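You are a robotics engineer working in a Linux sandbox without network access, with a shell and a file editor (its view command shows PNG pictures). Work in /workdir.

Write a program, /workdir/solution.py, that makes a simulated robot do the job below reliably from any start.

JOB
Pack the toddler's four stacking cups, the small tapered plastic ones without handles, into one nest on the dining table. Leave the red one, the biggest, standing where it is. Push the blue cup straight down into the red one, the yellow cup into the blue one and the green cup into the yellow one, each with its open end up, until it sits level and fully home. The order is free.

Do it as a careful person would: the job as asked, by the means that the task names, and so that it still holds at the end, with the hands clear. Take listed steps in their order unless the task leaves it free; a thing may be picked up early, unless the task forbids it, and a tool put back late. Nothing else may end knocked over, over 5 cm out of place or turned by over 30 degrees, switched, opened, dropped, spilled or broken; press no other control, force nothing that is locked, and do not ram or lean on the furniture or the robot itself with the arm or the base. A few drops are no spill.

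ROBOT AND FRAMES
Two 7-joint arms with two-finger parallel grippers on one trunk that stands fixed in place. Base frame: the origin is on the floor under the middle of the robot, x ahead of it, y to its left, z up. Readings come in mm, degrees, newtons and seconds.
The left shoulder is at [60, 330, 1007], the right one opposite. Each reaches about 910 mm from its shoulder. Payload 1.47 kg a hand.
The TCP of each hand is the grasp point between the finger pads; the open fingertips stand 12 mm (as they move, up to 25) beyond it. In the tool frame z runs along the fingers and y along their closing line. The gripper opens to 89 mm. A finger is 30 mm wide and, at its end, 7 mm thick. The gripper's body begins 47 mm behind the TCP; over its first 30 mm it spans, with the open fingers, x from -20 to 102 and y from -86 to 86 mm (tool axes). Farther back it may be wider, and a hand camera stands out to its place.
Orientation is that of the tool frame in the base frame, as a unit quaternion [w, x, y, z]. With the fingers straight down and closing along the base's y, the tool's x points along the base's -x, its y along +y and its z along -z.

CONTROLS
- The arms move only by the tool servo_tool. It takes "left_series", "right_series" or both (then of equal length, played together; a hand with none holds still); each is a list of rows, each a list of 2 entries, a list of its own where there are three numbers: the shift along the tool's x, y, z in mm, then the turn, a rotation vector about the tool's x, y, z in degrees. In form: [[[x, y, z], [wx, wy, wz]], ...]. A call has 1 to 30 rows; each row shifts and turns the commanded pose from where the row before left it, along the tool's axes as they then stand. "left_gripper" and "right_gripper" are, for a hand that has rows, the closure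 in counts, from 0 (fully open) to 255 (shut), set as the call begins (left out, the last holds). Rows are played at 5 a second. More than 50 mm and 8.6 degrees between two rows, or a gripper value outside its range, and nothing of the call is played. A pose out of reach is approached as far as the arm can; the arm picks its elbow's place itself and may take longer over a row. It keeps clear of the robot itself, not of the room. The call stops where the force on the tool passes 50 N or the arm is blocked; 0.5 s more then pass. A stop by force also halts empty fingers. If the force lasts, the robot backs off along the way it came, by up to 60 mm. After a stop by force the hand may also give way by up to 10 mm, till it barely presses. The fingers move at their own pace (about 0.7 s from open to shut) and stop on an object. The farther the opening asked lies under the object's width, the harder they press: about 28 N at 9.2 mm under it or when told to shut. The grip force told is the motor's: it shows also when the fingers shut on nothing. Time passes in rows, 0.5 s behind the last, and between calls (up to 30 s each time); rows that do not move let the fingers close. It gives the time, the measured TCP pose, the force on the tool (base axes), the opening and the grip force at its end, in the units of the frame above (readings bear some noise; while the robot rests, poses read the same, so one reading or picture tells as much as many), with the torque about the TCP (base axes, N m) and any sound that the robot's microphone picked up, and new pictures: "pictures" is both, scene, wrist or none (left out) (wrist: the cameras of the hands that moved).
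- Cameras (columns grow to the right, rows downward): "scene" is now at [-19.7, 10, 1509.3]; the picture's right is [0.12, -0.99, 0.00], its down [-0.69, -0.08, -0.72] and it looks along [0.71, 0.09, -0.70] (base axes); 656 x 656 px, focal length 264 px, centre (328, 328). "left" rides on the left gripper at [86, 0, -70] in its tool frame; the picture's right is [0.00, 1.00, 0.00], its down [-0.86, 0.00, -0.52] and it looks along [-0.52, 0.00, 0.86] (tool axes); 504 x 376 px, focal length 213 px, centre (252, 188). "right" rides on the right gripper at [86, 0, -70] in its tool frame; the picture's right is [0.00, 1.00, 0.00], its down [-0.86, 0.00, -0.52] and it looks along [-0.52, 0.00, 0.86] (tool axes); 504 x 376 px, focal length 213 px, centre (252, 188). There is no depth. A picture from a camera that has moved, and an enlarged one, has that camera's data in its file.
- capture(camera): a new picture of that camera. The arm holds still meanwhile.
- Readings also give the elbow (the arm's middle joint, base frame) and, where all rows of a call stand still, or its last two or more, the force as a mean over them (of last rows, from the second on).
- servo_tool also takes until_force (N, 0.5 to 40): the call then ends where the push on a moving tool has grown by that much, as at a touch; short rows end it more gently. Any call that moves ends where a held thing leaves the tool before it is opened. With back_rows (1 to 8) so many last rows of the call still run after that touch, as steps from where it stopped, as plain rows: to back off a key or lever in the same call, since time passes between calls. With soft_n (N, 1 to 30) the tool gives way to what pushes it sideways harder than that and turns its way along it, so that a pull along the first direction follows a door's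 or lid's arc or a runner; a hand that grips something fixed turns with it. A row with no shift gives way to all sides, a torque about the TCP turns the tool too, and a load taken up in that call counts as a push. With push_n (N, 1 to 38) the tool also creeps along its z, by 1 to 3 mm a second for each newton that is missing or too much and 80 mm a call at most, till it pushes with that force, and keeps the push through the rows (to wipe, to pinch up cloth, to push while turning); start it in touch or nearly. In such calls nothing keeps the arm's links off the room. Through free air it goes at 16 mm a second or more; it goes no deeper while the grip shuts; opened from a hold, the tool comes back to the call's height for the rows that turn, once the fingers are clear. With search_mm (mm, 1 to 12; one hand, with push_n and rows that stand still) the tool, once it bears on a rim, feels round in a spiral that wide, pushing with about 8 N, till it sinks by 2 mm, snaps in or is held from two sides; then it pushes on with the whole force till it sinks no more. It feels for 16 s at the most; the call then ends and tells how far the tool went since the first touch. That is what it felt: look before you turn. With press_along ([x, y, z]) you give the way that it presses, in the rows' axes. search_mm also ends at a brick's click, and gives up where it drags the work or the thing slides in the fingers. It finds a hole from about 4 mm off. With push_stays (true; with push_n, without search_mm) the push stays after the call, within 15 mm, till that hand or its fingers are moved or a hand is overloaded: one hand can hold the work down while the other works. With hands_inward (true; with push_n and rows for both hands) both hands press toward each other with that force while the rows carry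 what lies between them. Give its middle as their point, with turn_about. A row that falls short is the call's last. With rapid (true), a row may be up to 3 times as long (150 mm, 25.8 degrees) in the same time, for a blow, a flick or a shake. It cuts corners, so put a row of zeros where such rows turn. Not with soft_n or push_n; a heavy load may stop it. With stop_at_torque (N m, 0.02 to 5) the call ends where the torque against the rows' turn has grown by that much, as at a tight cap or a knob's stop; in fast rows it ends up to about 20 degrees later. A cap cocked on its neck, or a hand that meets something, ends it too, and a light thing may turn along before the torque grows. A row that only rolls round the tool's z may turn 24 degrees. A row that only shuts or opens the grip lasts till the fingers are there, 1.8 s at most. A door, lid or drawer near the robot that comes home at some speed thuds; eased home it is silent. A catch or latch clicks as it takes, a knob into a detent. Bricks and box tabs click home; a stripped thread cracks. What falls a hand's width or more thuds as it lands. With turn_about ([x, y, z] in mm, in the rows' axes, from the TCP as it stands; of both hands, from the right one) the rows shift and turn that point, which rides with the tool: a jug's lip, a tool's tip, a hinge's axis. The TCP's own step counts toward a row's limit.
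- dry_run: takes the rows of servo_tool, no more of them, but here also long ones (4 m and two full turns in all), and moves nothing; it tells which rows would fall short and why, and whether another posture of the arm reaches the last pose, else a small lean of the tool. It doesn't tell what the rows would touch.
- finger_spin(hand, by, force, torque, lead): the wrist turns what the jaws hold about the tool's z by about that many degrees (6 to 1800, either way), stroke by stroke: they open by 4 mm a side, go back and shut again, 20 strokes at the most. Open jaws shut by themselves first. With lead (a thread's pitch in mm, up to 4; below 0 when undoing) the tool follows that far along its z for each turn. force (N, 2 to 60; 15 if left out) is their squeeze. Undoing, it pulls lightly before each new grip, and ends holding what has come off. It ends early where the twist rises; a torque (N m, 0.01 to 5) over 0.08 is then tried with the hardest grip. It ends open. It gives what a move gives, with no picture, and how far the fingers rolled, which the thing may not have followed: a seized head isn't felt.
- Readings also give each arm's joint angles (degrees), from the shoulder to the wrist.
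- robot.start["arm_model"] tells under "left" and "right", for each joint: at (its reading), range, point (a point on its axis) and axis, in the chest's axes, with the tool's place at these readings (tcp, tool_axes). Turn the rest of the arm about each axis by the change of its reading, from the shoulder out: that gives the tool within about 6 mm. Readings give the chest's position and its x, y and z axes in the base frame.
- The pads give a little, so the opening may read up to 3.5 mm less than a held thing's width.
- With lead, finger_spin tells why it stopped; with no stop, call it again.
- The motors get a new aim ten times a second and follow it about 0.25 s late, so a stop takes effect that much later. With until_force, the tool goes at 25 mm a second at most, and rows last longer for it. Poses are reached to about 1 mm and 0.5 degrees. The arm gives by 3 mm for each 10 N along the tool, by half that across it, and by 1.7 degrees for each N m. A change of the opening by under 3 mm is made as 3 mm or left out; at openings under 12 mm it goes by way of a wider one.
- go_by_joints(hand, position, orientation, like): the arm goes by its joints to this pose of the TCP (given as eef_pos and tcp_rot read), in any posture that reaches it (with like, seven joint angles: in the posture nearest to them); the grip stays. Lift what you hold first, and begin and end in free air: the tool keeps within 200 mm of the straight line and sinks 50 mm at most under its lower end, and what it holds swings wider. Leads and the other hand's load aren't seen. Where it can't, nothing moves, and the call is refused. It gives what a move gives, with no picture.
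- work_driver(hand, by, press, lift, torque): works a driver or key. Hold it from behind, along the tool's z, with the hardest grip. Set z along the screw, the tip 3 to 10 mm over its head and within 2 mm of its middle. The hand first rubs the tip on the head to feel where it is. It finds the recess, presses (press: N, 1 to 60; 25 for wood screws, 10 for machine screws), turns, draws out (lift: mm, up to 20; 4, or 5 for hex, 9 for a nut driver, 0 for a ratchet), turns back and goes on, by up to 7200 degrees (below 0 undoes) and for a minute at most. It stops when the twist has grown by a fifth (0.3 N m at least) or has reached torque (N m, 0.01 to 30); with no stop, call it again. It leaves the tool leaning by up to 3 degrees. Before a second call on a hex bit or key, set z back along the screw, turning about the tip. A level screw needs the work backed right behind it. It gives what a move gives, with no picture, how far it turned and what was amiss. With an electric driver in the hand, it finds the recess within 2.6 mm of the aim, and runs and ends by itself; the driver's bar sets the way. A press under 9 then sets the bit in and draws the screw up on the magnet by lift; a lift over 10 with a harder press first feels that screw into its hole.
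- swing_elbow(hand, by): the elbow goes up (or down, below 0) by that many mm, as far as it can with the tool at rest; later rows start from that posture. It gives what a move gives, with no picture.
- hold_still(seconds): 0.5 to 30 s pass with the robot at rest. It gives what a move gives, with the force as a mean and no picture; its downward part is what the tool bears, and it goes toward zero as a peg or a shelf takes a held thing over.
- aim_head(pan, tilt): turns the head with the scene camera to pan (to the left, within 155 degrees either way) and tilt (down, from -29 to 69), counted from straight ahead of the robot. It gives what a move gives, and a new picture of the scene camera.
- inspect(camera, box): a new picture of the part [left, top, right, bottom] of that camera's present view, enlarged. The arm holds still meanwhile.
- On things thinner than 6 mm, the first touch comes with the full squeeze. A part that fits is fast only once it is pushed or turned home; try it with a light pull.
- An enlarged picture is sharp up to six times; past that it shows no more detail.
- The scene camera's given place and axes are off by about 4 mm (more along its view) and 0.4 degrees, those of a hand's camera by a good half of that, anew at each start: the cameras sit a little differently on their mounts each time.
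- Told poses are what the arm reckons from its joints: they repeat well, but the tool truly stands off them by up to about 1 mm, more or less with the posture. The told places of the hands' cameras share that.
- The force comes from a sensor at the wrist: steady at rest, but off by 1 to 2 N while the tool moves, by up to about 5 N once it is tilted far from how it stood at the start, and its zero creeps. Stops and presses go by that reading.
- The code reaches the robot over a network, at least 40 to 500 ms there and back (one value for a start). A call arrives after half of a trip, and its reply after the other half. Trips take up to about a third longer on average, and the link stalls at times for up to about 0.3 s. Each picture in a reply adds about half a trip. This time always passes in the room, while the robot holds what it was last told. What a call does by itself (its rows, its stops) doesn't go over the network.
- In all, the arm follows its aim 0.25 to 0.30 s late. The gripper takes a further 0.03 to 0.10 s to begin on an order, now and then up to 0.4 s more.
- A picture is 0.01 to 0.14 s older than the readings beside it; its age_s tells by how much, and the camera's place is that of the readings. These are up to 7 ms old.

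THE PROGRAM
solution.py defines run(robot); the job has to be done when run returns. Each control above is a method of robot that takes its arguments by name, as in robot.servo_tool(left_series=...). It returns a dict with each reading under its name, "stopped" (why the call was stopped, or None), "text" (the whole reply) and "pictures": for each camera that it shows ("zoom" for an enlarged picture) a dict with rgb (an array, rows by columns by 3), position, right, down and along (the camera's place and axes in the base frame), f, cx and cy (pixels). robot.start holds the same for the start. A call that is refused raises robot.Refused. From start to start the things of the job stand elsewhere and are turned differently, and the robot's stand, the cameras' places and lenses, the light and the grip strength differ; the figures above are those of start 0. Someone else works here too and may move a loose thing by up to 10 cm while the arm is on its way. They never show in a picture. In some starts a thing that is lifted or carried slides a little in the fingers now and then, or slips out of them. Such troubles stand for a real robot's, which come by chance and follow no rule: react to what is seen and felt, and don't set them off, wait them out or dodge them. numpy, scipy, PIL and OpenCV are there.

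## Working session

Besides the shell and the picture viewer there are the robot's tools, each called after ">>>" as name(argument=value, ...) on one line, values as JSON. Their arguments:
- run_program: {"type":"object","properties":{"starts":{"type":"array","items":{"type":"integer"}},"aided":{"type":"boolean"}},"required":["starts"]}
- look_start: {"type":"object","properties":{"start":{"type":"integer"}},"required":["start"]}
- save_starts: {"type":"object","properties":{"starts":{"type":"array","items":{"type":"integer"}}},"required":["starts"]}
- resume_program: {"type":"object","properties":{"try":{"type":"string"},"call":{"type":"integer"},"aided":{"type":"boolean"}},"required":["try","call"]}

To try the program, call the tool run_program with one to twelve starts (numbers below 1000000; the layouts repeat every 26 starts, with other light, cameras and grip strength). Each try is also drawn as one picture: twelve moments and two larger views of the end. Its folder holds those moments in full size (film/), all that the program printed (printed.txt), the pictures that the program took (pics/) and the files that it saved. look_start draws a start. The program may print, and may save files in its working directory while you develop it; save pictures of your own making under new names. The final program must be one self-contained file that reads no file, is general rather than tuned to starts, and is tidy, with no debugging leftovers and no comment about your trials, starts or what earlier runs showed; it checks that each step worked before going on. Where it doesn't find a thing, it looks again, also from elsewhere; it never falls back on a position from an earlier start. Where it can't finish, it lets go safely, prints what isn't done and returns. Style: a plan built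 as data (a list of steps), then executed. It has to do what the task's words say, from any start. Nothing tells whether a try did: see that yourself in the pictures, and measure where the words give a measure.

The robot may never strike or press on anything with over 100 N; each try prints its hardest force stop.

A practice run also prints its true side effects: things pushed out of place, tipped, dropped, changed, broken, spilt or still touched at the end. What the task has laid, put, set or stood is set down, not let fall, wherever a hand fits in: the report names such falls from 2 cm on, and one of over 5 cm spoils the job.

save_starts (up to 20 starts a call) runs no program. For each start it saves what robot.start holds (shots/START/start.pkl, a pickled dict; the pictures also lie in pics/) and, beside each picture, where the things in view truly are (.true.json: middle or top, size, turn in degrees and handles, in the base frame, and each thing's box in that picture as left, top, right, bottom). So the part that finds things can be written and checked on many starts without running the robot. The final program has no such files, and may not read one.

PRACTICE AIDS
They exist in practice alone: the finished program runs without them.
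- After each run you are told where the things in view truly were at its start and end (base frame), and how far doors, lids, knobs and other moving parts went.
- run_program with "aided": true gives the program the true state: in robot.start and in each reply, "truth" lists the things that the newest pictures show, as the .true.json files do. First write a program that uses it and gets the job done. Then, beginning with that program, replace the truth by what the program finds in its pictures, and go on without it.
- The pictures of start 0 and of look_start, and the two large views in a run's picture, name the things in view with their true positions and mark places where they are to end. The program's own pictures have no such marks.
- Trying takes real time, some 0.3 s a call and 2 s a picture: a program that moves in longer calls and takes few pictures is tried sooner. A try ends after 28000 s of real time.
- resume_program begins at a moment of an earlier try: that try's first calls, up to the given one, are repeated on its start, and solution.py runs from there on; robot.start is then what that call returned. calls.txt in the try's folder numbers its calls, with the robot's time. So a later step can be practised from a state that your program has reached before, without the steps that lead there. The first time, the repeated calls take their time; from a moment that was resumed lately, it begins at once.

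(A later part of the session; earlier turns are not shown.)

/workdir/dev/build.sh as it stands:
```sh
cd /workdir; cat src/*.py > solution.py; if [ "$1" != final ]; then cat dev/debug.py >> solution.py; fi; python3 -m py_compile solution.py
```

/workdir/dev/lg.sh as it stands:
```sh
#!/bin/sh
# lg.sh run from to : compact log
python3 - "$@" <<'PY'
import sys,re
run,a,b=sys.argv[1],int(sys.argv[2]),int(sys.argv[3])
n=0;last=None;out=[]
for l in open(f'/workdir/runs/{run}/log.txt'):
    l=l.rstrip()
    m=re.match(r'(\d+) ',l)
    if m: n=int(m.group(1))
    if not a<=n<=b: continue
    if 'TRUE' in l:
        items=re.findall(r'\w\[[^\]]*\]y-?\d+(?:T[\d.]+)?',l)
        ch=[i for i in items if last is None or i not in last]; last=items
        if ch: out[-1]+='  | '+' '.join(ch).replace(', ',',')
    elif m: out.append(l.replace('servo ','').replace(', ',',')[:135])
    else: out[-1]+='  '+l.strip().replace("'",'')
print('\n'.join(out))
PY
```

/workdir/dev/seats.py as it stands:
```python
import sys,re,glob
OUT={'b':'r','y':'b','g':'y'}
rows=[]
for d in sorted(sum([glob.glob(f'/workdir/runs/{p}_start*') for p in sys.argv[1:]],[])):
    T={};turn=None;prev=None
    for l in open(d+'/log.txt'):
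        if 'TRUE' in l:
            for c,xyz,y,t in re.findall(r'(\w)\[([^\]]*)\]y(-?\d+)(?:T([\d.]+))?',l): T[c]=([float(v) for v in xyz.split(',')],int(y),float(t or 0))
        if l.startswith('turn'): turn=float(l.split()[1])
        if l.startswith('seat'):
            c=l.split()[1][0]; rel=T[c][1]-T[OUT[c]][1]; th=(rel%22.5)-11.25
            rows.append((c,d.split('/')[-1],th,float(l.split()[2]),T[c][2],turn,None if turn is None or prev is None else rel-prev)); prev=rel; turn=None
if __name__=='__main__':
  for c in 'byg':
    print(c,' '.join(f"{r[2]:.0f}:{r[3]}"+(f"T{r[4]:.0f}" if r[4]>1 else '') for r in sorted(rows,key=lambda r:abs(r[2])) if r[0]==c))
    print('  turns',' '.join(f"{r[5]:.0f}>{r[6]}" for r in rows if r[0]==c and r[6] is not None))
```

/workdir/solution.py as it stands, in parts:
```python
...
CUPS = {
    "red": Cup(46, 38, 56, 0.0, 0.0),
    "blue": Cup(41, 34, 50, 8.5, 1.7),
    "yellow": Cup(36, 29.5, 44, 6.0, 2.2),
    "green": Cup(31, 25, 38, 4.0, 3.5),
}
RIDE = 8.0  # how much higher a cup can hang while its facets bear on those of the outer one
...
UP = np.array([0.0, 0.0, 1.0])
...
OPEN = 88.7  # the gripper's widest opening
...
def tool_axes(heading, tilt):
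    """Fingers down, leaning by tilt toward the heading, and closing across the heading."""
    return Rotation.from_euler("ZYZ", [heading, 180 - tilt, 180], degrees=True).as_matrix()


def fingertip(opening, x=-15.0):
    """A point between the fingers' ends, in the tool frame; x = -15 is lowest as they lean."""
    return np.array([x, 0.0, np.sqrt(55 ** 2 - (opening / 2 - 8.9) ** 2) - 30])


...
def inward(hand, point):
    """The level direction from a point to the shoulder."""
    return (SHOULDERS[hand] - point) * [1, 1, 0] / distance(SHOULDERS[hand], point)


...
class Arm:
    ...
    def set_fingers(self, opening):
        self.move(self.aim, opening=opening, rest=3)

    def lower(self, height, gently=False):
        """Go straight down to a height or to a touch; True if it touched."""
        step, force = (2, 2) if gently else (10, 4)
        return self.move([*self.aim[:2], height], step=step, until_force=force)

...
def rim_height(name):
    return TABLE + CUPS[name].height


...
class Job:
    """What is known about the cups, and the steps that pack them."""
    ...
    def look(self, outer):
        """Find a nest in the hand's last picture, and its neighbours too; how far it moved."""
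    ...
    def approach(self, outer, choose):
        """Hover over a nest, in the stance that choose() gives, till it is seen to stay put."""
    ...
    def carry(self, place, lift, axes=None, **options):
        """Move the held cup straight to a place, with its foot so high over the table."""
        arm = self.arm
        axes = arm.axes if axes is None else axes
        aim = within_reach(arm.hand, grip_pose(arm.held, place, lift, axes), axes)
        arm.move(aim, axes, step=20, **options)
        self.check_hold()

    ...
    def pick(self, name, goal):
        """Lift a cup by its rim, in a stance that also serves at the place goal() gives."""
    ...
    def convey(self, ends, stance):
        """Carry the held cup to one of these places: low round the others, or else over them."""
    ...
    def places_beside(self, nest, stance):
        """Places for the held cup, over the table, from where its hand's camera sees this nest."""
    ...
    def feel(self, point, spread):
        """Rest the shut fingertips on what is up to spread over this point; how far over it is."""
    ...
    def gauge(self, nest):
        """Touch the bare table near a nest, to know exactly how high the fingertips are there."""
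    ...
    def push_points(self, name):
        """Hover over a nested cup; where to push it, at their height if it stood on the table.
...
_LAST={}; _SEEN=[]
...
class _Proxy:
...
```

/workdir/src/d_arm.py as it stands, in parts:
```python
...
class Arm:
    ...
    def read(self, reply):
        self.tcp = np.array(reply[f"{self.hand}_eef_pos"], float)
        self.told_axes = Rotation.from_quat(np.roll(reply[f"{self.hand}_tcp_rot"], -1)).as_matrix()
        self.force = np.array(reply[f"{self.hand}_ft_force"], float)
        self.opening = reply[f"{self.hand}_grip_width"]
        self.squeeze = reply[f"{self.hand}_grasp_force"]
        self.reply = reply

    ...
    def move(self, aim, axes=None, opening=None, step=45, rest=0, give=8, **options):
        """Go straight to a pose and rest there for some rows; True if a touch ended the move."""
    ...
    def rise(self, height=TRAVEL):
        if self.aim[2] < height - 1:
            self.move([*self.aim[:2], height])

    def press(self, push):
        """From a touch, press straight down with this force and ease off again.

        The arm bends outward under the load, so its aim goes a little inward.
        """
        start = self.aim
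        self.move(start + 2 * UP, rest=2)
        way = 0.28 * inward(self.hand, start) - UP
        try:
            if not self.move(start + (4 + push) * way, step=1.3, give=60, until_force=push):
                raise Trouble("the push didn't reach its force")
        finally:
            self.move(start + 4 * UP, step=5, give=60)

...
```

```bash
cd /workdir && sh dev/lg.sh 049_start33 98 186 | grep -v "approach\|\.rise" | sed -E 's/ [yg]\[[0-9,-]+\]y-?[0-9]+(T[0-9.]+)?//g; s/push_home\.//' | cut -c1-200
```

```text
98 put_into.pick.close_on.set_fingers r t179.5 [667.4,-60.3,804.8] F[-1.4,-0.3,-0.1] w75.8 g26.8  | b[666,-61,775]y-134 r[839,-54,778]y-93
99 put_into.pick.carry r t180.3 [666.7,-60.3,820.7] F[-1.0,-0.4,-0.8] w75.8 g26.3  | b[665,-61,791]y-134  route [665.25616821 -60.87261228] [728. -43.] True
100 put_into.convey.carry r t182.1 [730.2,-43.4,821.8] F[-1.3,0.0,-0.8] w75.5 g25.8  | b[729,-43,792]y-138T2  held blue 32 [ 0.6 -0.3] 0.75  see [red] [838.3 -54.7] 0.83
101 put_into.carry r t183.5 [729.7,-43.3,880.7] F[-1.3,-0.3,-0.6] w75.5 g26.2  | b[728,-43,851]y-138T2
102 put_into.carry r t185.4 [840.5,-54.1,880.5] F[-1.3,-0.2,-1.0] w75.5 g26.3  | b[839,-54,851]y-138T2
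103 put_into.lower r t187.9 [840.3,-54.4,832.5] F[-1.3,-0.2,-0.7] w75.5 g26.4  | b[839,-54,803]y-138T2
104 put_into.lower r t189.4 [840.6,-54.3,828.1] F[-1.3,-0.5,0.2] w75.5 g26.1 TOUCH  | b[839,-54,799]y-138T2
105 put_into.let_go r t191.1 [840.7,-54.3,829.1] F[-1.1,-0.1,-0.1] w88.8 g0.0  | b[838,-54,787]y-138T3
108 gauge.feel r t196.6 [764.8,-16.8,861.8] F[-1.2,-0.4,-0.1] w0.0 g17.9
109 gauge.feel.lower r t200.3 [765.4,-16.8,783.8] F[-1.2,0.0,-0.3] w0.0 g18.3
110 gauge.feel.lower r t202.0 [765.3,-17.1,778.6] F[-1.4,-0.3,0.3] w0.0 g17.9 TOUCH  gauge right [770. -15.] 0.1
112 feel r t204.8 [845.9,-90.2,861.4] F[-1.3,0.1,-0.1] w0.0 g17.6
113 feel.lower r t205.9 [845.8,-89.9,848.2] F[-1.2,-0.1,0.2] w0.0 g18.1
114 feel.lower r t207.8 [846.2,-89.6,839.0] F[-1.0,-0.1,0.5] w0.0 g18.2 TOUCH  | b[839,-55,787]y-138T3  seat blue 1.9
117 twist r t211.5 [842.0,-53.1,848.4] F[-1.1,-0.4,-0.1] w88.8 g0.1
118 twist.lower r t214.2 [842.6,-52.5,828.5] F[-1.5,0.0,0.3] w88.8 g0.0
119 twist.set_fingers r t216.0 [842.5,-52.4,828.4] F[-1.4,-0.3,0.4] w75.5 g17.5  | b[838,-53,787]y-137T3 r[838,-52,778]y-92
120 twist r t217.0 [842.2,-52.5,832.2] F[-1.4,0.1,-1.1] w75.5 g17.1  | b[838,-53,791]y-137T3 r[838,-52,781]y-92
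121 hold_ twist  | b[838,-53,790]y-137T3
122 twist r t226.3 [842.5,-52.8,838.4] F[-1.3,0.1,-0.9] w75.5 g16.9  | b[838,-53,797]y-137T3 r[838,-52,787]y-92
123 twist r t227.6 [842.7,-52.8,840.0] F[-1.0,-0.7,-1.2] w75.5 g16.7  | b[839,-54,798]y-126T3 r[839,-53,789]y-81
124 twist.set_fingers r t229.2 [841.9,-52.4,839.4] F[-1.1,-0.1,0.2] w88.8 g0.1  | b[839,-54,787]y-126T3 r[839,-53,778]y-81
127 feel r t233.2 [845.5,-89.7,860.4] F[-1.4,-0.1,-0.2] w0.0 g21.5
128 feel.lower r t234.3 [845.6,-89.5,847.5] F[-1.2,0.1,0.0] w0.0 g21.8
129 feel.lower r t236.2 [846.0,-89.7,839.1] F[-1.3,-0.2,0.7] w0.0 g21.7 TOUCH  |  seat blue 2.0
132 twist r t240.6 [841.9,-52.0,847.5] F[-1.3,0.0,0.0] w88.8 g0.0
133 twist.lower r t244.0 [842.7,-51.9,828.3] F[-1.3,0.1,-0.2] w88.8 g0.0
134 twist.set_fingers r t246.1 [842.7,-52.0,829.6] F[-1.6,0.3,3.0] w80.3 g16.1  | b[839,-52,788]y-124T3 r[839,-51,778]y-79
135 twist r t247.1 [842.8,-52.1,833.3] F[-1.4,0.5,2.2] w71.8 g2.7 STOP stopped in row 1 (right hand): the held thing left the  | b[841,-56,787]y-125T3 r[841,-55,778]y-80
136 twist r t247.9 [842.7,-52.1,833.4] F[-1.4,0.5,2.4] w71.8 g1.6
137 hold_ twist  | b[841,-56,788]y-125T3
138 twist r t260.8 [841.9,-52.1,839.0] F[-1.4,0.1,0.0] w74.0 g0.0  | b[841,-57,788]y-124T3 r[841,-56,778]y-79
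139 twist r t262.4 [841.9,-51.4,838.5] F[-1.6,0.1,0.0] w74.0 g0.1
140 twist.set_fingers r t264.0 [841.9,-51.6,838.4] F[-1.5,0.0,-0.1] w88.8 g0.0
144 feel r t269.8 [847.3,-93.1,861.0] F[-1.2,-0.2,0.0] w0.0 g21.2
145 feel.lower r t270.9 [847.3,-92.8,847.5] F[-1.2,0.0,-0.3] w0.0 g21.7
146 feel.lower r t273.0 [848.3,-92.9,839.3] F[-1.0,-0.3,1.1] w0.0 g21.9 TOUCH  |  seat blue 2.2
149 twist r t276.7 [843.4,-56.0,848.0] F[-1.5,0.0,-0.1] w88.8 g0.1
150 twist.lower r t279.3 [843.2,-56.4,828.2] F[-1.4,-0.1,0.1] w88.8 g0.2
151 twist.set_fingers r t280.9 [843.1,-56.4,828.1] F[-1.6,0.1,0.2] w81.8 g26.5  | b[841,-56,788]y-124T3 r[841,-55,778]y-79
152 twist r t281.9 [843.1,-56.6,832.1] F[-1.5,0.2,-1.3] w81.8 g26.6  | b[841,-56,791]y-124T3 r[841,-55,781]y-79
153 hold_ twist  |
154 twist r t297.3 [843.1,-56.1,838.3] F[-1.2,0.1,-1.2] w81.8 g26.6  | b[841,-55,797]y-124T3 r[841,-54,787]y-79
155 twist r t298.3 [843.2,-55.0,838.8] F[-1.4,-0.4,-1.1] w81.8 g26.5  | b[841,-54,798]y-113T3 r[841,-54,788]y-68T1
156 twist.set_fingers r t299.9 [843.4,-55.3,838.8] F[-1.3,-0.3,-0.1] w88.8 g0.2  | b[840,-55,786]y-115T1 r[840,-55,778]y-65
159 feel r t303.6 [846.2,-91.4,861.4] F[-1.4,-0.2,0.0] w0.0 g21.8
160 feel.lower r t304.7 [846.6,-91.3,847.4] F[-1.4,-0.2,0.1] w0.0 g21.8
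161 feel.lower r t306.8 [846.9,-91.6,838.7] F[-1.2,-0.5,0.8] w0.0 g21.7 TOUCH  |  seat blue 1.6
162 press r t308.0 [846.9,-91.4,840.7] F[-1.2,0.0,0.3] w0.0 g21.4  | b[840,-55,786]y-116T1
163 press r t312.0 [845.7,-92.8,837.2] F[-0.8,0.1,13.8] w0.0 g20.7  | b[840,-56,786]y-116T2 r[840,-55,778]y-64T1
164 press r t313.6 [846.9,-91.3,843.4] F[-1.1,0.1,0.2] w0.0 g21.8  | b[840,-56,786]y-116T1 r[840,-55,778]y-64  Trouble: the push didnt reach its force.
166 survey.park r t316.6 [588.6,-270.5,981.8] F[-1.6,0.0,-0.1] w0.0 g22.2
167 go_by survey.park r t318.4 [330.0,-450.3,1080.4] F[-0.4,0.2,-0.1] w0.0 g21.9 J[-30.0,-51.9,-1.1,144.7,10.0,70.0,-33.2]
168 aim_h survey.views
169 inspe survey.views  see [red] None 0.0  see [red, blue] [849.1 -59.6] 0.79  see [red, blue, yellow] [849.1 -59.6] 0.79  see [red, blue, yellow, green] [849.1 -59.6] 0.79
172 feel r t328.0 [846.5,-92.0,861.6] F[-1.2,-0.2,0.3] w0.0 g22.1
173 feel.lower r t329.1 [847.0,-91.4,848.2] F[-1.1,-0.3,0.2] w0.0 g21.9
174 feel.lower r t331.1 [846.6,-91.5,838.0] F[-1.4,-0.4,1.1] w0.0 g21.9 TOUCH  | b[840,-56,785]y-116T1  seat blue 0.9
175 press r t332.3 [846.9,-91.5,840.1] F[-1.3,-0.3,0.0] w0.0 g22.1
176 press r t336.7 [846.1,-92.3,837.6] F[-1.8,-0.2,2.5] w0.0 g21.5 TOUCH  | r[840,-56,778]y-64
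177 press r t337.6 [846.6,-90.8,839.7] F[-0.9,-0.1,0.2] w0.0 g21.3  | b[840,-56,785]y-117T1 r[839,-56,778]y-64
178 feel.lower r t339.1 [847.1,-90.8,837.6] F[-1.2,-0.3,1.2] w0.0 g21.2 TOUCH  | r[840,-56,778]y-65  pressed blue 0.5
180 feel r t343.1 [821.5,-22.3,861.2] F[-1.1,-0.2,0.1] w0.0 g22.0
181 feel.lower r t344.2 [821.8,-22.5,848.1] F[-1.1,0.0,0.4] w0.0 g21.7
182 feel.lower r t346.4 [822.0,-22.3,837.3] F[-1.0,0.0,0.6] w0.0 g21.6 TOUCH  | b[840,-56,784]y-118T1 r[840,-56,778]y-64  seat blue 0.2
183 press r t347.6 [822.0,-22.3,839.5] F[-1.1,-0.3,0.3] w0.0 g21.7  | b[840,-56,784]y-118 r[840,-57,778]y-64
184 press r t351.6 [820.3,-22.7,836.0] F[-2.1,-0.3,13.8] w0.0 g21.1  | b[839,-56,784]y-118T1 r[839,-56,778]y-64
185 press r t353.2 [822.0,-22.0,842.5] F[-1.0,-0.3,0.2] w0.0 g21.9  | b[839,-57,784]y-118 r[839,-57,778]y-64  Trouble: the push didnt reach its force.
```

```bash
cd /workdir && python3 - <<'E'
p='/workdir/src/d_arm.py'; s=open(p).read()
a="""            if not self.move(start + (4 + push) * way, step=1.3, give=60, until_force=push):"""
b="""            if not self.move(start + (10 + 1.3 * push) * way, step=1.8, give=60, until_force=push):"""
assert a in s; open(p,'w').write(s.replace(a,b))
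E
cat > dev/s7.py <<'E'
def tr():
    return {{92:'red',82:'blue',72:'yellow',62:'green'}.get(int(round(max(t['size'])))):t for t in _LAST['truth'] if t['name']=='stacking cup'}
def state(tag):
    T=tr(); b,r=T['blue'],T['red']
    _print(tag,'dz',b['centre'][2]-r['centre'][2]-5,'th',(b['yaw']-r['yaw'])%22.5-11.25,'T',b['tilt'],'red',r['centre'][:2],r['yaw'],r['tilt'])
def setup(robot):
    r=_Proxy(robot); job=Job(r)
    job.arm=max(job.arms.values(),key=lambda a:a.tcp[0])
    job.arm.rise(861); job.arm.move(job.arm.aim,rest=1,pictures='wrist')
    job.nests={'red':list(CUPS)}; job.places={'red':np.array(tr()['red']['centre'][:2])}
    return r,job
def run(robot):
    r,job=setup(robot); state('start')
    job.push_points('blue'); job.gauge('red'); arm=job.arm
    for k in range(4):
        mid=np.array([*tr()['red']['centre'][:2],808.5]); side=arm.axes[:,1]; fwd=np.cross(side,UP)
        for d in (side,-side):
            p=mid+34*d
            a=job.feel(p,RIDE)
            try: arm.press(25)
            except Trouble as e: _print(e)
            b=job.feel(p,RIDE); arm.rise(861)
            state(f'{k} {a:.1f}>{b:.1f}')
        if b<0: break
E
sh dev/build.sh; cat dev/s7.py >> solution.py
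```

```text
(no output)
```

>>> resume_program(try="049_start32", call=93, aided=true)

```text
start 32: the program crashed; ended at 296 s after 64 calls; force stops 0; side effects: none; picture: runs/050_start32/film.png
truly, at the start (base frame, mm): stacking cup middle [586.0, -60.0, 775.0], turned 18.0 degrees; stacking cup middle [812.0, 10.0, 778.0], turned -79.0 degrees; stacking cup middle [730.0, 144.0, 772.0], turned 111.0 degrees; stacking cup middle [744.0, -121.0, 769.0], turned -137.0 degrees
truly, at the end (base frame, mm): stacking cup middle [816.0, 11.0, 787.0], turned 9.0 degrees; stacking cup middle [816.0, 11.0, 778.0], turned -79.0 degrees; stacking cup middle [816.0, 11.0, 790.0], turned 89.0 degrees; stacking cup middle [816.0, 11.0, 791.0], turned -146.0 degrees; mug middle [912.0, -204.0, 798.0], turned -50.0 degrees; salt shaker middle [1050.0, 50.0, 794.0], turned -90.0 degrees; empty seltzer can middle [1050.0, -250.0, 811.0], turned -90.0 degrees; pepper mill middle [1150.0, 20.0, 840.0], turned -90.0 degrees; lunch box lid middle [1080.0, 248.0, 804.0], turned to -0.0 degrees (shut 0.0, open 130.0); lunch box middle [1080.0, 250.0, 775.0], turned 0.0 degrees; baby bib middle [1205.0, -172.0, 751.0], its own corners [[1056.0, -109.0, 751.0], [1114.0, -299.0, 751.0], [1341.0, -229.0, 751.0], [1283.0, -40.0, 751.0]], 100% lying open
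truly, parts that move: lunch box lid turns from 0 (shut) to 130 (open) degrees: -0 at the start, -0 to -0 on the way, -0 at the end
start dz 4.0 th 9.25 T 2 red [811.0, 9.0] -79.0 0
0 2.6>2.2 dz 4.0 th 10.25 T 2 red [812.0, 8.0] -79.0 0
0 4.0>2.3 dz 4.0 th 9.25 T 2 red [813.0, 8.0] -79.0 0
1 4.0>2.1 dz 4.0 th 9.25 T 2 red [813.0, 8.0] -79.0 0
1 4.0>1.7 dz 4.0 th 9.25 T 1 red [814.0, 9.0] -79.0 0
2 3.4>2.8 dz 4.0 th 8.25 T 1 red [814.0, 10.0] -79.0 0
2 2.0>1.6 dz 4.0 th 8.25 T 1 red [814.0, 12.0] -78.0 0
Traceback (most recent call last):
  File "solution.py", line 918, in run
    b=job.feel(p,RIDE); arm.rise(861)
                        ~~~~~~~~^^^^^
  File "solution.py", line 325, in rise
    self.move([*self.aim[:2], height])
    ~~~~~~~~~^^^^^^^^^^^^^^^^^^^^^^^^^
  File "solution.py", line 311, in move
    raise Trouble(f"the {self.hand} arm didn't arrive: {stopped or 'it fell short'}")
<run_path>.Trouble: the right arm didn't arrive: it fell short
```

>>> resume_program(try="049_start33", call=111, aided=true)

```text
start 33: the program crashed; ended at 328 s after 71 calls; force stops 0; side effects: toycup is still touched; picture: runs/051_start33/film.png
truly, at the start (base frame, mm): stacking cup middle [829.0, 70.0, 775.0], turned -118.0 degrees; stacking cup middle [839.0, -54.0, 778.0], turned -93.0 degrees; stacking cup middle [665.0, 114.0, 772.0], turned -30.0 degrees; stacking cup middle [530.0, 46.0, 769.0], turned -80.0 degrees
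truly, at the end (base frame, mm): stacking cup middle [857.0, -60.0, 788.0], turned -135.0 degrees; stacking cup middle [857.0, -60.0, 778.0], turned -90.0 degrees; stacking cup middle [858.0, -61.0, 791.0], turned -35.0 degrees; stacking cup middle [858.0, -61.0, 792.0], turned -90.0 degrees; mug middle [912.0, -204.0, 798.0], turned -50.0 degrees; salt shaker middle [1050.0, 50.0, 794.0], turned -90.0 degrees; empty seltzer can middle [1050.0, -250.0, 811.0], turned -90.0 degrees; pepper mill middle [1150.0, 20.0, 840.0], turned -90.0 degrees; lunch box lid middle [1080.0, 248.0, 804.0], turned to -0.0 degrees (shut 0.0, open 130.0); lunch box middle [1080.0, 250.0, 775.0], turned 0.0 degrees; baby bib middle [1205.0, -172.0, 751.0], its own corners [[1056.0, -109.0, 751.0], [1114.0, -299.0, 751.0], [1341.0, -229.0, 751.0], [1283.0, -40.0, 751.0]], 100% lying open
truly, parts that move: lunch box lid turns from 0 (shut) to 130 (open) degrees: -0 at the start, -0 to -0 on the way, -0 at the end
start dz 4.0 th -11.25 T 3 red [839.0, -54.0] -93.0 0
0 1.8>1.7 dz 4.0 th -11.25 T 3 red [840.0, -55.0] -92.0 0
0 4.6>4.5 dz 4.0 th -11.25 T 3 red [841.0, -54.0] -92.0 0
1 1.9>1.7 dz 5.0 th -11.25 T 3 red [843.0, -55.0] -91.0 0
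1 4.7>4.3 dz 5.0 th -11.25 T 3 red [844.0, -53.0] -90.0 0
2 2.3>0.9 dz 5.0 th -11.25 T 3 red [845.0, -54.0] -90.0 0
2 4.5>4.5 dz 5.0 th -11.25 T 3 red [848.0, -52.0] -89.0 0
3 0.7>0.1 dz 5.0 th -11.25 T 3 red [851.0, -54.0] -90.0 0
Traceback (most recent call last):
  File "solution.py", line 918, in run
    b=job.feel(p,RIDE); arm.rise(861)
  File "solution.py", line 719, in feel
    raise Trouble("the fingers felt nothing")
<run_path>.Trouble: the fingers felt nothing
```

```bash
cd /workdir && tail -4 runs/050_start32/log.txt | cut -c1-420; grep -n "put_into.pick.approach" runs/049_start32/log.txt runs/049_start33/log.txt | cut -c1-90 | tail -22
cat > dev/s8.py <<'E'
def tr():
    return {{92:'red',82:'blue',72:'yellow',62:'green'}.get(int(round(max(t['size'])))):t for t in _LAST['truth'] if t['name']=='stacking cup'}
def state():
    T=tr(); b,r=T['blue'],T['red']
    return f"dz{b['centre'][2]-783:.0f} th{(b['yaw']-r['yaw'])%22.5-11.25:.0f} T{b['tilt']} red{r['centre'][2]-778:.0f} y{r['yaw']:.0f}"
DEPTH=6.0
def grip_pose(name, place, lift, axes):
    rim = np.array([*place, rim_height(name) + lift])
    tcp = rim - axes @ fingertip(2 * CUPS[name].rim, -10)
    tcp[2] = rim[2]-DEPTH-(axes@fingertip(2 * CUPS[name].rim-3))[2]
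    return tcp
def run(robot):
    r=_Proxy(robot); job=Job(r)
    job.arm=max(job.arms.values(),key=lambda a:a.tcp[0])
    job.arm.rise(870); job.arm.move(job.arm.aim,rest=1,pictures='wrist')
    job.nests={'red':['red'],'blue':['blue','yellow','green']}; job.places={n:np.array(tr()[n]['centre'][:2]) for n in job.nests}
    name,nest='blue','red'
    stance = job.pick(name, lambda: job.places[nest])
    job.convey(job.places_beside(nest, stance), stance); arm=job.arm
    job.look(nest)
    for place in (job.places[name], job.places[nest]): job.carry(place, 76)
    _print('tilt',stance.tilt,'w',arm.opening,state())
    h=stance.headings[1]
    top=grip_pose(name,job.places[nest],8.5+12,arm.axes)
    arm.lower(top[2])
    for k in range(9):
        t=arm.lower(top[2]-14,gently=True); z=arm.tcp[2]-top[2]+12; s1=state()
        h+=3.75
        arm.move(top,step=10); s2=state()
        _print(k,t,f'{z:.1f}',s1,'| up',s2,'w',arm.opening)
        axes=tool_axes(h,stance.tilt); top=grip_pose(name,job.places[nest],8.5+12,axes); arm.move(top,axes)
E
sh dev/build.sh; cat dev/s8.py >> solution.py
```

```text
63 servo feel.lower r t295.2 [822.0, -22.3, 837.7] F[0.3, 0.1, -0.5] w0.0 g19.6 TOUCH
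     TRUE b[816, 11, 787]y9 r[816, 11, 778]y-79 y[816, 11, 790]y89 g[816, 11, 791]y-146
64 servo rise r t296.0 [813.6, -24.8, 856.3] F[0.2, -0.2, -1.9] w0.0 g20.1
     TRUE b[816, 11, 787]y9 r[816, 11, 778]y-79 y[816, 11, 790]y89 g[816, 11, 791]y-146
runs/049_start32/log.txt:13:5 servo put_into.pick.approach l t11.6 [730.5, 151.8, 880.0] F
runs/049_start32/log.txt:16:6 servo put_into.pick.approach l t13.1 [729.7, 145.0, 848.6] F
runs/049_start32/log.txt:117:50 servo put_into.pick.approach r t99.0 [743.3, -113.8, 878.9
runs/049_start32/log.txt:121:51 servo put_into.pick.approach r t100.4 [742.5, -121.0, 842.
runs/049_start32/log.txt:179:76 servo put_into.pick.approach r t145.2 [586.5, -61.0, 854.7
runs/049_start33/log.txt:69:27 servo put_into.pick.approach l t48.5 [678.3, 112.6, 879.7] 
runs/049_start33/log.txt:72:28 servo put_into.pick.approach l t49.8 [664.9, 112.5, 848.4] 
runs/049_start33/log.txt:165:68 servo put_into.pick.approach.rise l t123.1 [663.9, -60.3, 
runs/049_start33/log.txt:167:69 servo put_into.pick.approach l t124.9 [539.1, 45.2, 879.4]
runs/049_start33/log.txt:170:70 servo put_into.pick.approach l t126.2 [528.4, 45.1, 842.9]
runs/049_start33/log.txt:225:94 servo put_into.pick.approach r t173.5 [664.4, -61.0, 879.2
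runs/049_start33/log.txt:228:95 servo put_into.pick.approach r t174.9 [665.5, -61.3, 854.8
```

>>> resume_program(try="049_start32", call=75, aided=true)

```text
start 32: the program crashed; ended at 157 s after 9 calls; force stops 0; side effects: none; picture: runs/052_start32/film.png
truly, at the start (base frame, mm): stacking cup middle [586.0, -60.0, 775.0], turned 18.0 degrees; stacking cup middle [812.0, 10.0, 778.0], turned -79.0 degrees; stacking cup middle [730.0, 144.0, 772.0], turned 111.0 degrees; stacking cup middle [744.0, -121.0, 769.0], turned -137.0 degrees
truly, at the end (base frame, mm): stacking cup middle [730.0, -53.0, 775.0], turned -6.0 degrees; stacking cup middle [812.0, 10.0, 778.0], turned -79.0 degrees; stacking cup middle [730.0, -53.0, 778.0], turned 74.0 degrees; stacking cup middle [730.0, -53.0, 780.0], turned -161.0 degrees; mug middle [912.0, -204.0, 798.0], turned -50.0 degrees; salt shaker middle [1050.0, 50.0, 794.0], turned -90.0 degrees; empty seltzer can middle [1050.0, -250.0, 811.0], turned -90.0 degrees; pepper mill middle [1150.0, 20.0, 840.0], turned -90.0 degrees
truly, parts that move: lunch box lid turns from 0 (shut) to 130 (open) degrees: -0 at the start, -0 to -0 on the way, -0 at the end
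Traceback (most recent call last):
  File "solution.py", line 917, in run
    for place in (job.places[name], job.places[nest]): job.carry(place, 76)
                                                       ~~~~~~~~~^^^^^^^^^^^
  File "solution.py", line 543, in carry
    arm.move(aim, axes, step=20, **options)
    ~~~~~~~~^^^^^^^^^^^^^^^^^^^^^^^^^^^^^^^
  File "solution.py", line 311, in move
    raise Trouble(f"the {self.hand} arm didn't arrive: {stopped or 'it fell short'}")
<run_path>.Trouble: the right arm didn't arrive: stopped in row 3 (right hand): the held thing left the tool; the commanded pose is now the measured one
```

>>> resume_program(try="049_start33", call=94, aided=true)

```text
start 33: the program ran to its end; ended at 223 s after 37 calls; force stops 0; side effects: toycup is still touched; toycup is still touched; picture: runs/053_start33/film.png
truly, at the start (base frame, mm): stacking cup middle [829.0, 70.0, 775.0], turned -118.0 degrees; stacking cup middle [839.0, -54.0, 778.0], turned -93.0 degrees; stacking cup middle [665.0, 114.0, 772.0], turned -30.0 degrees; stacking cup middle [530.0, 46.0, 769.0], turned -80.0 degrees
truly, at the end (base frame, mm): stacking cup middle [838.0, -53.0, 800.0], turned -105.0 degrees; stacking cup middle [838.0, -53.0, 786.0], turned -60.0 degrees; stacking cup middle [838.0, -53.0, 803.0], turned -5.0 degrees; stacking cup middle [838.0, -53.0, 805.0], turned -60.0 degrees; mug middle [912.0, -204.0, 798.0], turned -50.0 degrees; salt shaker middle [1050.0, 50.0, 794.0], turned -90.0 degrees; pepper mill middle [1150.0, 20.0, 840.0], turned -90.0 degrees; lunch box lid middle [1080.0, 248.0, 804.0], turned to -0.0 degrees (shut 0.0, open 130.0); lunch box middle [1080.0, 250.0, 775.0], turned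 0.0 degrees; baby bib middle [1205.0, -172.0, 751.0], its own corners [[1056.0, -109.0, 751.0], [1114.0, -299.0, 751.0], [1341.0, -229.0, 751.0], [1283.0, -40.0, 751.0]], 100% lying open
truly, parts that move: lunch box lid turns from 0 (shut) to 130 (open) degrees: -0 at the start, -0 to -0 on the way, -0 at the end
tilt 34 w 75.5 dz72 th-11 T1 red0 y-93
0 True 4.2 dz9 th-11 T1 red0 y-93 | up dz16 th-11 T1 red7 y-93 w 75.5
1 True 4.0 dz9 th-10 T1 red0 y-90 | up dz18 th-10 T1 red9 y-90 w 75.5
2 True 4.3 dz9 th-11 T1 red0 y-86 | up dz16 th-11 T1 red7 y-86 w 75.5
3 True 4.1 dz9 th-11 T1 red0 y-82 | up dz16 th-11 T1 red7 y-82 w 75.5
4 True 4.1 dz9 th-11 T1 red0 y-78 | up dz16 th-11 T1 red7 y-78 w 75.5
5 True 4.3 dz9 th-11 T1 red0 y-74 | up dz16 th-11 T1 red7 y-74 w 75.5
6 True 4.3 dz9 th-11 T1 red0 y-71 | up dz16 th-11 T1 red7 y-71 w 75.5
7 True 4.1 dz9 th-11 T1 red0 y-67 | up dz17 th-11 T1 red8 y-67 w 75.5
8 True 4.3 dz9 th-11 T1 red0 y-63 | up dz16 th-11 T1 red7 y-63 w 75.5
```

```bash
cd /workdir && sh dev/lg.sh 053_start33 1 17 | sed -E 's/ [yg]\[[0-9,-]+\]y-?[0-9]+(T[0-9.]+)?//g' | cut -c1-200; sh dev/lg.sh 052_start32 3 10 | sed -E 's/ [yg]\[[0-9,-]+\]y-?[0-9]+(T[0-9.]+)?//g' | cut -c1-200; python3 dev/seats.py 04 043 042 041 2>/dev/null | cut -c1-1500
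```

```text
1  r t174.5 [664.6,-61.5,879.6] F[-1.3,-0.3,0.0] w88.8 g0.1  | b[665,-61,775]y-134 r[839,-54,778]y-93
2 pick.approach r t175.8 [665.5,-61.5,855.4] F[-1.3,0.1,0.1] w88.8 g0.1  see [blue, yellow, green] [665.3 -60.9] 1.0
3 pick.close_on r t177.0 [665.5,-61.5,845.6] F[-1.1,-0.2,-0.1] w88.8 g0.1
4 pick.close_on.lower r t178.8 [665.8,-61.6,815.9] F[-1.1,-0.2,0.0] w88.8 g0.1
5 pick.close_on.set_fingers r t180.4 [665.8,-61.4,816.3] F[-1.0,0.0,2.7] w75.5 g26.5  | b[666,-61,775]y-134
6 pick.carry r t181.4 [665.0,-61.5,831.8] F[-1.1,-0.4,-0.7] w75.5 g26.1  | b[665,-61,790]y-134  route [665.32996591 -60.87135218] [729. -43.] True
7 convey.carry r t183.2 [728.9,-44.5,832.1] F[-1.5,-0.3,-1.1] w75.5 g26.5  | b[730,-44,796]y-138T1  held blue 34 [-0.2 -1.4] 0.79  see [red] [837.8 -54.3] 0.96
8 carry r t184.6 [728.6,-44.7,891.1] F[-1.4,-0.2,-0.5] w75.5 g26.4  | b[729,-44,855]y-138T1
9 carry r t186.4 [838.6,-54.6,891.6] F[-1.2,0.0,-0.8] w75.5 g26.6  | b[839,-54,855]y-138T1
10 lower r t189.2 [838.0,-55.5,835.2] F[-1.3,-0.2,-0.6] w75.5 g26.4  | b[839,-55,799]y-138T1
11 lower r t191.0 [838.5,-54.9,828.1] F[-1.1,-0.1,0.0] w75.5 g26.2 TOUCH  | b[839,-55,792]y-138T1 r[840,-54,778]y-93
12  r t191.8 [837.3,-54.9,835.7] F[-0.9,-0.4,-1.2] w75.5 g26.6  | b[838,-55,799]y-138T1 r[838,-54,785]y-93
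13  r t192.6 [837.1,-54.0,835.2] F[-1.2,-0.3,-1.1] w75.5 g26.4  | b[838,-54,799]y-134T1 r[838,-54,785]y-90
14 lower r t194.6 [837.9,-54.0,827.9] F[-1.0,-0.4,0.1] w75.5 g26.5 TOUCH  | b[839,-54,792]y-134T1 r[839,-54,778]y-90
15  r t196.2 [837.9,-54.5,837.5] F[-0.8,-0.2,-1.3] w75.5 g26.7  | b[839,-54,801]y-134T1 r[839,-54,787]y-90
16  r t197.7 [838.2,-55.2,836.3] F[-1.0,-0.3,-0.9] w75.5 g26.5  | b[839,-55,800]y-131T1 r[839,-55,786]y-86
17 lower r t199.6 [838.2,-55.1,828.2] F[-0.6,-0.3,0.2] w75.5 g26.6 TOUCH  | b[839,-55,792]y-131T1 r[839,-54,778]y-86
3 pick.approach r t146.9 [587.8,-60.8,854.7] F[0.8,-0.2,-0.8] w88.4 g0.0  | b[588,-61,775]y18 r[812,10,778]y-79  see [blue, yellow, green] [587.2 -60.7] 1.0
4 pick.close_on r t148.2 [587.6,-59.5,844.4] F[0.3,0.0,-0.8] w88.4 g0.2
5 pick.close_on.lower r t150.0 [588.0,-59.7,814.9] F[0.5,-0.2,-0.8] w88.4 g0.1
6 pick.close_on.set_fingers r t151.9 [588.0,-59.8,815.3] F[0.8,-0.5,0.4] w79.2 g25.4  | b[588,-59,775]y18
7 pick.carry r t152.8 [587.9,-60.1,831.0] F[0.7,-0.2,-1.4] w78.9 g24.3  | b[588,-59,790]y18T1  route [587.24800314 -60.65353869] [711. -36.] True
8 convey.carry r t155.3 [711.2,-34.7,831.0] F[0.7,0.0,-1.4] w78.9 g24.3  | b[712,-34,790]y15T1  held blue 32 [0.5 2.4] 0.9  see [red] [809.4   8.7] 0.77
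9 carry r t156.7 [711.3,-34.8,880.3] F[0.6,-0.1,-0.5] w67.7 g0.0 STOP stopped in row 3 (right hand): the held thing left the tool; the   | b[730,-53,775]y-6
b -1:-0.4 1:-0.0 1:0.0 1:-0.3 -1:0.4 -1:0.2 -1:-0.1 -1:0.1 1:-0.1 -1:-0.5 -1:0.1 4:4.2 -4:2.3 -5:5.9 5:5.6 -5:4.1 -5:2.7 -6:6.2 6:5.7 -6:2.2T2 7:6.4 7:6.5 -7:3.0 -7:2.2T2 -7:2.3T2 -7:2.2T2 -7:2.3T2 -7:2.3T2 -7:4.0 -7:3.6 8:5.9 8:6.3 -8:3.5T3 -8:3.4T3 -8:3.4T3 -8:3.9 -8:3.5 -8:3.3 -8:2.5T2 -8:2.3T2 -8:2.3T2 9:6.5 9:6.7 9:6.7 -9:3.4T3 -9:3.7T3 -9:3.4T3 -9:3.8T2 -9:3.9 10:7.1 10:7.3 10:7.7 10:7.1 10:3.7T4 10:3.3T3 -10:4.0T3 -10:3.3T3 -10:3.5T3 -10:4.3T3 -10:4.7T3 -10:4.3T3 -10:4.2T3 11:7.3 -11:3.9 -11:3.0T4 -11:3.5T4 -11:4.9 -11:3.3T4
  turns 7>1 7>6 4>2 -3>-3 4>3 -3>-3 3>4 -3>-2 4>2 -3>-3 2>2 -3>-2 3>3 -3>-3 5>6 -3>-3 4>1 -2>-1 3>3 -2>1 2>3 11>-1 6>-1 9>1 8>0 9>0 7>-1 8>0 8>-1 6>0 11>-1 8>0 8>-1 5>-1 -8>-1 -4>-5 3>1 -3>0 3>0 -4>0 4>0 4>0 -4>1 3>0 -4>1 -2>0 2>0 -2>1 2>0 -2>0 2>-1 -2>1 2>0 -2>1 1>5 4>0 -3>6
y -1:0.8 1:0.8 1:0.7 1:0.9 1:0.6 1:0.6 1:0.9 -1:0.6 -1:0.5 1:0.5 1:0.7 -2:3.7 8:4.4 -10:7.3 -10:4.9
  turns 4>3 4>4 -7>-11 11>11
g -1:-0.1 1:0.2 1:0.5 -1:0.3 -1:0.3 1:-0.6 1:0.3 -1:2.8 -3:3.8 5:4.9 10:3.7 11:6.2 11:5.4
  turns 11>13 11>13
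```

```bash
cd /workdir && cat > dev/s9.py <<'E'
def tr():
    return {{92:'red',82:'blue',72:'yellow',62:'green'}.get(int(round(max(t['size'])))):t for t in _LAST['truth'] if t['name']=='stacking cup'}
def state():
    T=tr(); b,r=T['blue'],T['red']
    return f"dz{b['centre'][2]-r['centre'][2]-5:.0f} th{(b['yaw']-r['yaw'])%22.5-11.25:.0f} T{b['tilt']} red{r['centre'][:2]} z{r['centre'][2]-778:.0f} y{r['yaw']:.0f}"
def run(robot):
    r=_Proxy(robot); job=Job(r)
    job.arm=max(job.arms.values(),key=lambda a:a.tcp[0])
    job.arm.rise(861); job.arm.move(job.arm.aim,rest=1,pictures='wrist')
    job.nests={'red':list(CUPS)}; job.places={'red':np.array(tr()['red']['centre'][:2])}
    nest='red'; width=82
    stance = job.approach(nest, lambda: job.stance([(*job.places[nest], rim_height(nest) + 12)], OPEN, range(20, 67, 2), swing=17))
    arm=job.arm; h=stance.headings[0]-5
    _print('start',state())
    over=np.array([*job.places[nest], rim_height(nest)+1.5])
    def pose(h,d):
        A=tool_axes(h,stance.tilt); return over-A@fingertip(width-3)+d*(0.28*inward(arm.hand,over)-UP),A
    p,A=pose(h,0); arm.move(p+20*UP,A,OPEN,rest=2); arm.lower(p[2],gently=True); arm.set_fingers(width-15)
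    _print('grip',arm.opening,arm.force,state())
    for d,turn in ((3,11),(3,0),(7,11),(7,0),(12,11),(12,0)):
        arm.move(*pose(h+(11-turn),d),step=1.5,give=30,rest=2); f=arm.force
        for k in np.linspace(11-turn,turn,5)[1:]: arm.move(*pose(h+k,d),give=30)
        _print(d,turn,f,arm.force,arm.reply[arm.hand+'_torque'],arm.opening,state())
    arm.move(*pose(h,0),give=30); arm.set_fingers(OPEN); arm.rise(); _print('end',state())
E
sh dev/build.sh; cat dev/s9.py >> solution.py
```

```text
(no output)
```

>>> resume_program(try="049_start33", call=111, aided=true)

```text
start 33: the program ran to its end; ended at 247 s after 40 calls; force stops 0; side effects: none; picture: runs/054_start33/film.png
truly, at the start (base frame, mm): stacking cup middle [829.0, 70.0, 775.0], turned -118.0 degrees; stacking cup middle [839.0, -54.0, 778.0], turned -93.0 degrees; stacking cup middle [665.0, 114.0, 772.0], turned -30.0 degrees; stacking cup middle [530.0, 46.0, 769.0], turned -80.0 degrees
truly, at the end (base frame, mm): stacking cup middle [838.0, -54.0, 788.0], turned -138.0 degrees; stacking cup middle [838.0, -53.0, 778.0], turned -93.0 degrees; stacking cup middle [838.0, -54.0, 791.0], turned -38.0 degrees; stacking cup middle [838.0, -54.0, 792.0], turned -93.0 degrees; mug middle [912.0, -204.0, 798.0], turned -50.0 degrees; salt shaker middle [1050.0, 50.0, 794.0], turned -90.0 degrees; empty seltzer can middle [1050.0, -250.0, 811.0], turned -90.0 degrees; pepper mill middle [1150.0, 20.0, 840.0], turned -90.0 degrees; lunch box lid middle [1080.0, 248.0, 804.0], turned to -0.0 degrees (shut 0.0, open 130.0); lunch box middle [1080.0, 250.0, 775.0], turned 0.0 degrees; baby bib middle [1205.0, -172.0, 751.0], its own corners [[1056.0, -109.0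, 751.0], [1114.0, -299.0, 751.0], [1341.0, -229.0, 751.0], [1283.0, -40.0, 751.0]], 100% lying open
truly, parts that move: lunch box lid turns from 0 (shut) to 130 (open) degrees: -0 at the start, -0 to -0 on the way, -0 at the end
start dz4 th-11 T3 red[839.0, -54.0] z0 y-93
grip 77.0 [-1.4  0.   2.2] dz4 th-11 T3 red[839.0, -52.0] z0 y-93
3 11 [-2.2 -0.3  5.1] [-0.7 -0.4  4.9] [0.01, -0.21, -0.05] 77.0 dz4 th-11 T3 red[838.0, -53.0] z0 y-82
3 0 [-0.5 -0.3  4.9] [-1.2 -0.3  4.8] [-0.04, -0.12, 0.02] 77.0 dz4 th-11 T3 red[839.0, -53.0] z0 y-93
7 11 [-0.2  0.1  7.9] [-2.4 -0.7  8.5] [-0.07, -0.07, -0.09] 77.0 dz4 th-11 T3 red[838.0, -53.0] z0 y-82
7 0 [-2.  -0.6  8.2] [-2.4 -1.1  8.4] [-0.1, -0.09, 0.04] 77.0 dz4 th-11 T3 red[838.0, -53.0] z0 y-93
12 11 [-0.5 -0.4 12. ] [-1.1 -0.1 11.9] [-0.05, -0.16, -0.16] 77.0 dz4 th-10 T3 red[838.0, -54.0] z0 y-83
12 0 [-0.9 -0.3 11.7] [-0.3  0.  11.5] [-0.11, -0.24, 0.12] 77.0 dz4 th-11 T3 red[838.0, -53.0] z0 y-93
end dz5 th-11 T3 red[838.0, -53.0] z0 y-93
```

>>> resume_program(try="049_start32", call=93, aided=true)

```text
start 32: the program ran to its end; ended at 222 s after 40 calls; force stops 0; side effects: none; picture: runs/055_start32/film.png
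truly, at the start (base frame, mm): stacking cup middle [586.0, -60.0, 775.0], turned 18.0 degrees; stacking cup middle [812.0, 10.0, 778.0], turned -79.0 degrees; stacking cup middle [730.0, 144.0, 772.0], turned 111.0 degrees; stacking cup middle [744.0, -121.0, 769.0], turned -137.0 degrees
truly, at the end (base frame, mm): stacking cup middle [810.0, 8.0, 787.0], turned 8.0 degrees; stacking cup middle [811.0, 9.0, 778.0], turned -80.0 degrees; stacking cup middle [810.0, 8.0, 791.0], turned 88.0 degrees; stacking cup middle [810.0, 8.0, 792.0], turned -147.0 degrees; mug middle [912.0, -204.0, 798.0], turned -50.0 degrees; salt shaker middle [1050.0, 50.0, 794.0], turned -90.0 degrees; pepper mill middle [1150.0, 20.0, 840.0], turned -90.0 degrees; empty seltzer can middle [1050.0, -250.0, 811.0], turned -90.0 degrees; lunch box lid middle [1080.0, 248.0, 804.0], turned to -0.0 degrees (shut 0.0, open 130.0); lunch box middle [1080.0, 250.0, 775.0], turned 0.0 degrees
truly, parts that move: lunch box lid turns from 0 (shut) to 130 (open) degrees: -0 at the start, -0 to -0 on the way, -0 at the end
start dz4 th9 T2 red[811.0, 9.0] z0 y-79
grip 78.0 [0.7 0.1 0. ] dz4 th9 T2 red[811.0, 9.0] z0 y-79
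3 11 [1.4 0.4 2.5] [0.6 0.  2.6] [0.01, 0.02, 0.01] 78.0 dz4 th9 T2 red[811.0, 8.0] z0 y-68
3 0 [ 0.7 -0.2  2.7] [-0.8 -0.3  3.2] [-0.02, 0.04, 0.0] 78.0 dz4 th9 T2 red[811.0, 8.0] z0 y-79
7 11 [ 1.3 -0.2  6.6] [0.9 0.1 7.2] [0.14, 0.11, -0.01] 78.0 dz4 th9 T2 red[811.0, 8.0] z0 y-69
7 0 [ 0.8 -0.2  7.1] [ 0.8 -0.3  5.6] [0.09, 0.05, 0.06] 78.0 dz4 th9 T2 red[811.0, 9.0] z0 y-79
12 11 [ 1.2  0.2 10.5] [2.3 1.1 9.6] [0.12, 0.01, 0.01] 78.0 dz4 th9 T2 red[811.0, 9.0] z0 y-69
12 0 [1.8 0.9 9.8] [1.3 0.3 9.3] [-0.08, -0.07, 0.1] 78.0 dz4 th9 T2 red[811.0, 9.0] z0 y-80
end dz4 th9 T2 red[811.0, 9.0] z0 y-80
```

```bash
cd /workdir && python3 - <<'E'
s=open('dev/s8.py').read()
i=s.index("    for k in range(9):")
s=s[:i]+'''    for k in range(7):
        t=arm.move(top-16*UP,step=1,until_force=1.3); z=arm.tcp[2]-top[2]+12; s1=state()
        arm.move(arm.aim+3*UP,rest=1); zs=[]
        for i in range(6):
            zs.append(int(tr()['red']['centre'][2]-778))
            if zs[-1]==0: break
            r.hold_still(seconds=2)
        h+=3.75
        arm.move(top,step=10); s2=state()
        _print(k,t,f'{z:.1f}',s1,zs,'| up',s2,'w',arm.opening)
        axes=tool_axes(h,stance.tilt); top=grip_pose(name,job.places[nest],8.5+12,axes); arm.move(top,axes)
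'''
open('dev/s8.py','w').write(s)
E
sh dev/build.sh; cat dev/s8.py >> solution.py; grep -n "put_into.pick.approach" runs/049_start31/log.txt | cut -c1-90 | tail -3
```

```text
81:34 servo put_into.pick.approach l t77.6 [652.1, 196.4, 880.2] F[0.0, 0.2, -0.2] w88.9 g
84:35 servo put_into.pick.approach l t79.5 [650.7, 201.9, 843.3] F[-0.3, 0.2, 0.0] w88.9 g
133:56 servo put_into.pick.approach l t125.8 [639.6, -26.6, 855.2] F[-0.3, 0.1, 0.4] w88.9
```

>>> resume_program(try="049_start33", call=94, aided=true)

```text
start 33: the program ran to its end; ended at 225 s after 38 calls; force stops 0; side effects: toycup is still touched; picture: runs/056_start33/film.png
truly, at the start (base frame, mm): stacking cup middle [829.0, 70.0, 775.0], turned -118.0 degrees; stacking cup middle [839.0, -54.0, 778.0], turned -93.0 degrees; stacking cup middle [665.0, 114.0, 772.0], turned -30.0 degrees; stacking cup middle [530.0, 46.0, 769.0], turned -80.0 degrees
truly, at the end (base frame, mm): stacking cup middle [837.0, -54.0, 795.0], turned -112.0 degrees; stacking cup middle [838.0, -54.0, 778.0], turned -91.0 degrees; stacking cup middle [837.0, -54.0, 798.0], turned -12.0 degrees; stacking cup middle [837.0, -54.0, 800.0], turned -67.0 degrees; mug middle [912.0, -204.0, 798.0], turned -50.0 degrees; salt shaker middle [1050.0, 50.0, 794.0], turned -90.0 degrees; pepper mill middle [1150.0, 20.0, 840.0], turned -90.0 degrees; lunch box lid middle [1080.0, 248.0, 804.0], turned to -0.0 degrees (shut 0.0, open 130.0); lunch box middle [1080.0, 250.0, 775.0], turned 0.0 degrees; baby bib middle [1205.0, -172.0, 751.0], its own corners [[1056.0, -109.0, 751.0], [1114.0, -299.0, 751.0], [1341.0, -229.0, 751.0], [1283.0, -40.0, 751.0]], 100% lying open
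truly, parts that move: lunch box lid turns from 0 (shut) to 130 (open) degrees: -0 at the start, -0 to -0 on the way, -0 at the end
tilt 34 w 75.5 dz67 th10 T0 red0 y-93
0 True 5.3 dz5 th10 T0 red0 y-93 [0] | up dz12 th10 T0 red0 y-93 w 75.5
1 True 4.8 dz5 th-8 T0 red0 y-93 [0] | up dz12 th-8 T0 red0 y-93 w 75.5
2 True 4.4 dz4 th-3 T0 red0 y-94 [0] | up dz12 th-3 T0 red0 y-94 w 75.5
3 True 4.2 dz4 th-0 T0 red0 y-93 [0] | up dz12 th-0 T0 red0 y-93 w 75.5
4 True 4.5 dz4 th2 T0 red0 y-92 [0] | up dz12 th2 T0 red0 y-92 w 75.5
5 True 6.9 dz7 th6 T0 red0 y-92 [0] | up dz12 th6 T0 red0 y-92 w 75.5
6 True 8.1 dz8 th9 T0 red0 y-91 [0] | up dz12 th9 T0 red0 y-91 w 75.5
```

>>> resume_program(try="049_start32", call=75, aided=true)

```text
start 32: the program ran to its end; ended at 198 s after 39 calls; force stops 0; side effects: toycup is still touched; picture: runs/057_start32/film.png
truly, at the start (base frame, mm): stacking cup middle [586.0, -60.0, 775.0], turned 18.0 degrees; stacking cup middle [812.0, 10.0, 778.0], turned -79.0 degrees; stacking cup middle [730.0, 144.0, 772.0], turned 111.0 degrees; stacking cup middle [744.0, -121.0, 769.0], turned -137.0 degrees
truly, at the end (base frame, mm): stacking cup middle [811.0, 11.0, 795.0], turned 41.0 degrees; stacking cup middle [811.0, 10.0, 778.0], turned -76.0 degrees; stacking cup middle [811.0, 11.0, 798.0], turned 121.0 degrees; stacking cup middle [811.0, 11.0, 799.0], turned -114.0 degrees; mug middle [912.0, -204.0, 798.0], turned -50.0 degrees; salt shaker middle [1050.0, 50.0, 794.0], turned -90.0 degrees; pepper mill middle [1150.0, 20.0, 840.0], turned -90.0 degrees; empty seltzer can middle [1050.0, -250.0, 811.0], turned -90.0 degrees; lunch box lid middle [1080.0, 248.0, 804.0], turned to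 -0.0 degrees (shut 0.0, open 130.0); lunch box middle [1080.0, 250.0, 775.0], turned 0.0 degrees; baby bib middle [1205.0, -172.0, 751.0], its own corners [[1056.0, -109.0, 751.0], [1114.0, -299.0, 751.0], [1341.0, -229.0, 751.0], [1283.0, -40.0, 751.0]], 100% lying open
truly, parts that move: lunch box lid turns from 0 (shut) to 130 (open) degrees: -0 at the start, -0 to -0 on the way, -0 at the end
tilt 32 w 78.9 dz67 th-7 T1 red0 y-79
0 True 3.9 dz4 th-7 T1 red0 y-79 [0] | up dz12 th-7 T1 red0 y-79 w 78.9
1 True 2.5 dz3 th-3 T1 red0 y-79 [0] | up dz12 th-3 T1 red0 y-79 w 78.9
2 True 2.4 dz3 th-0 T1 red0 y-79 [0] | up dz12 th-0 T1 red0 y-79 w 78.9
3 True 4.7 dz5 th4 T0 red0 y-79 [0] | up dz12 th3 T0 red0 y-78 w 78.9
4 True 6.4 dz7 th6 T1 red0 y-77 [0] | up dz12 th6 T1 red0 y-77 w 78.9
5 True 7.4 dz8 th8 T1 red0 y-76 [0] | up dz12 th8 T1 red0 y-76 w 78.9
6 True 8.0 dz8 th-11 T1 red0 y-76 [0] | up dz12 th-11 T1 red0 y-76 w 78.9
```

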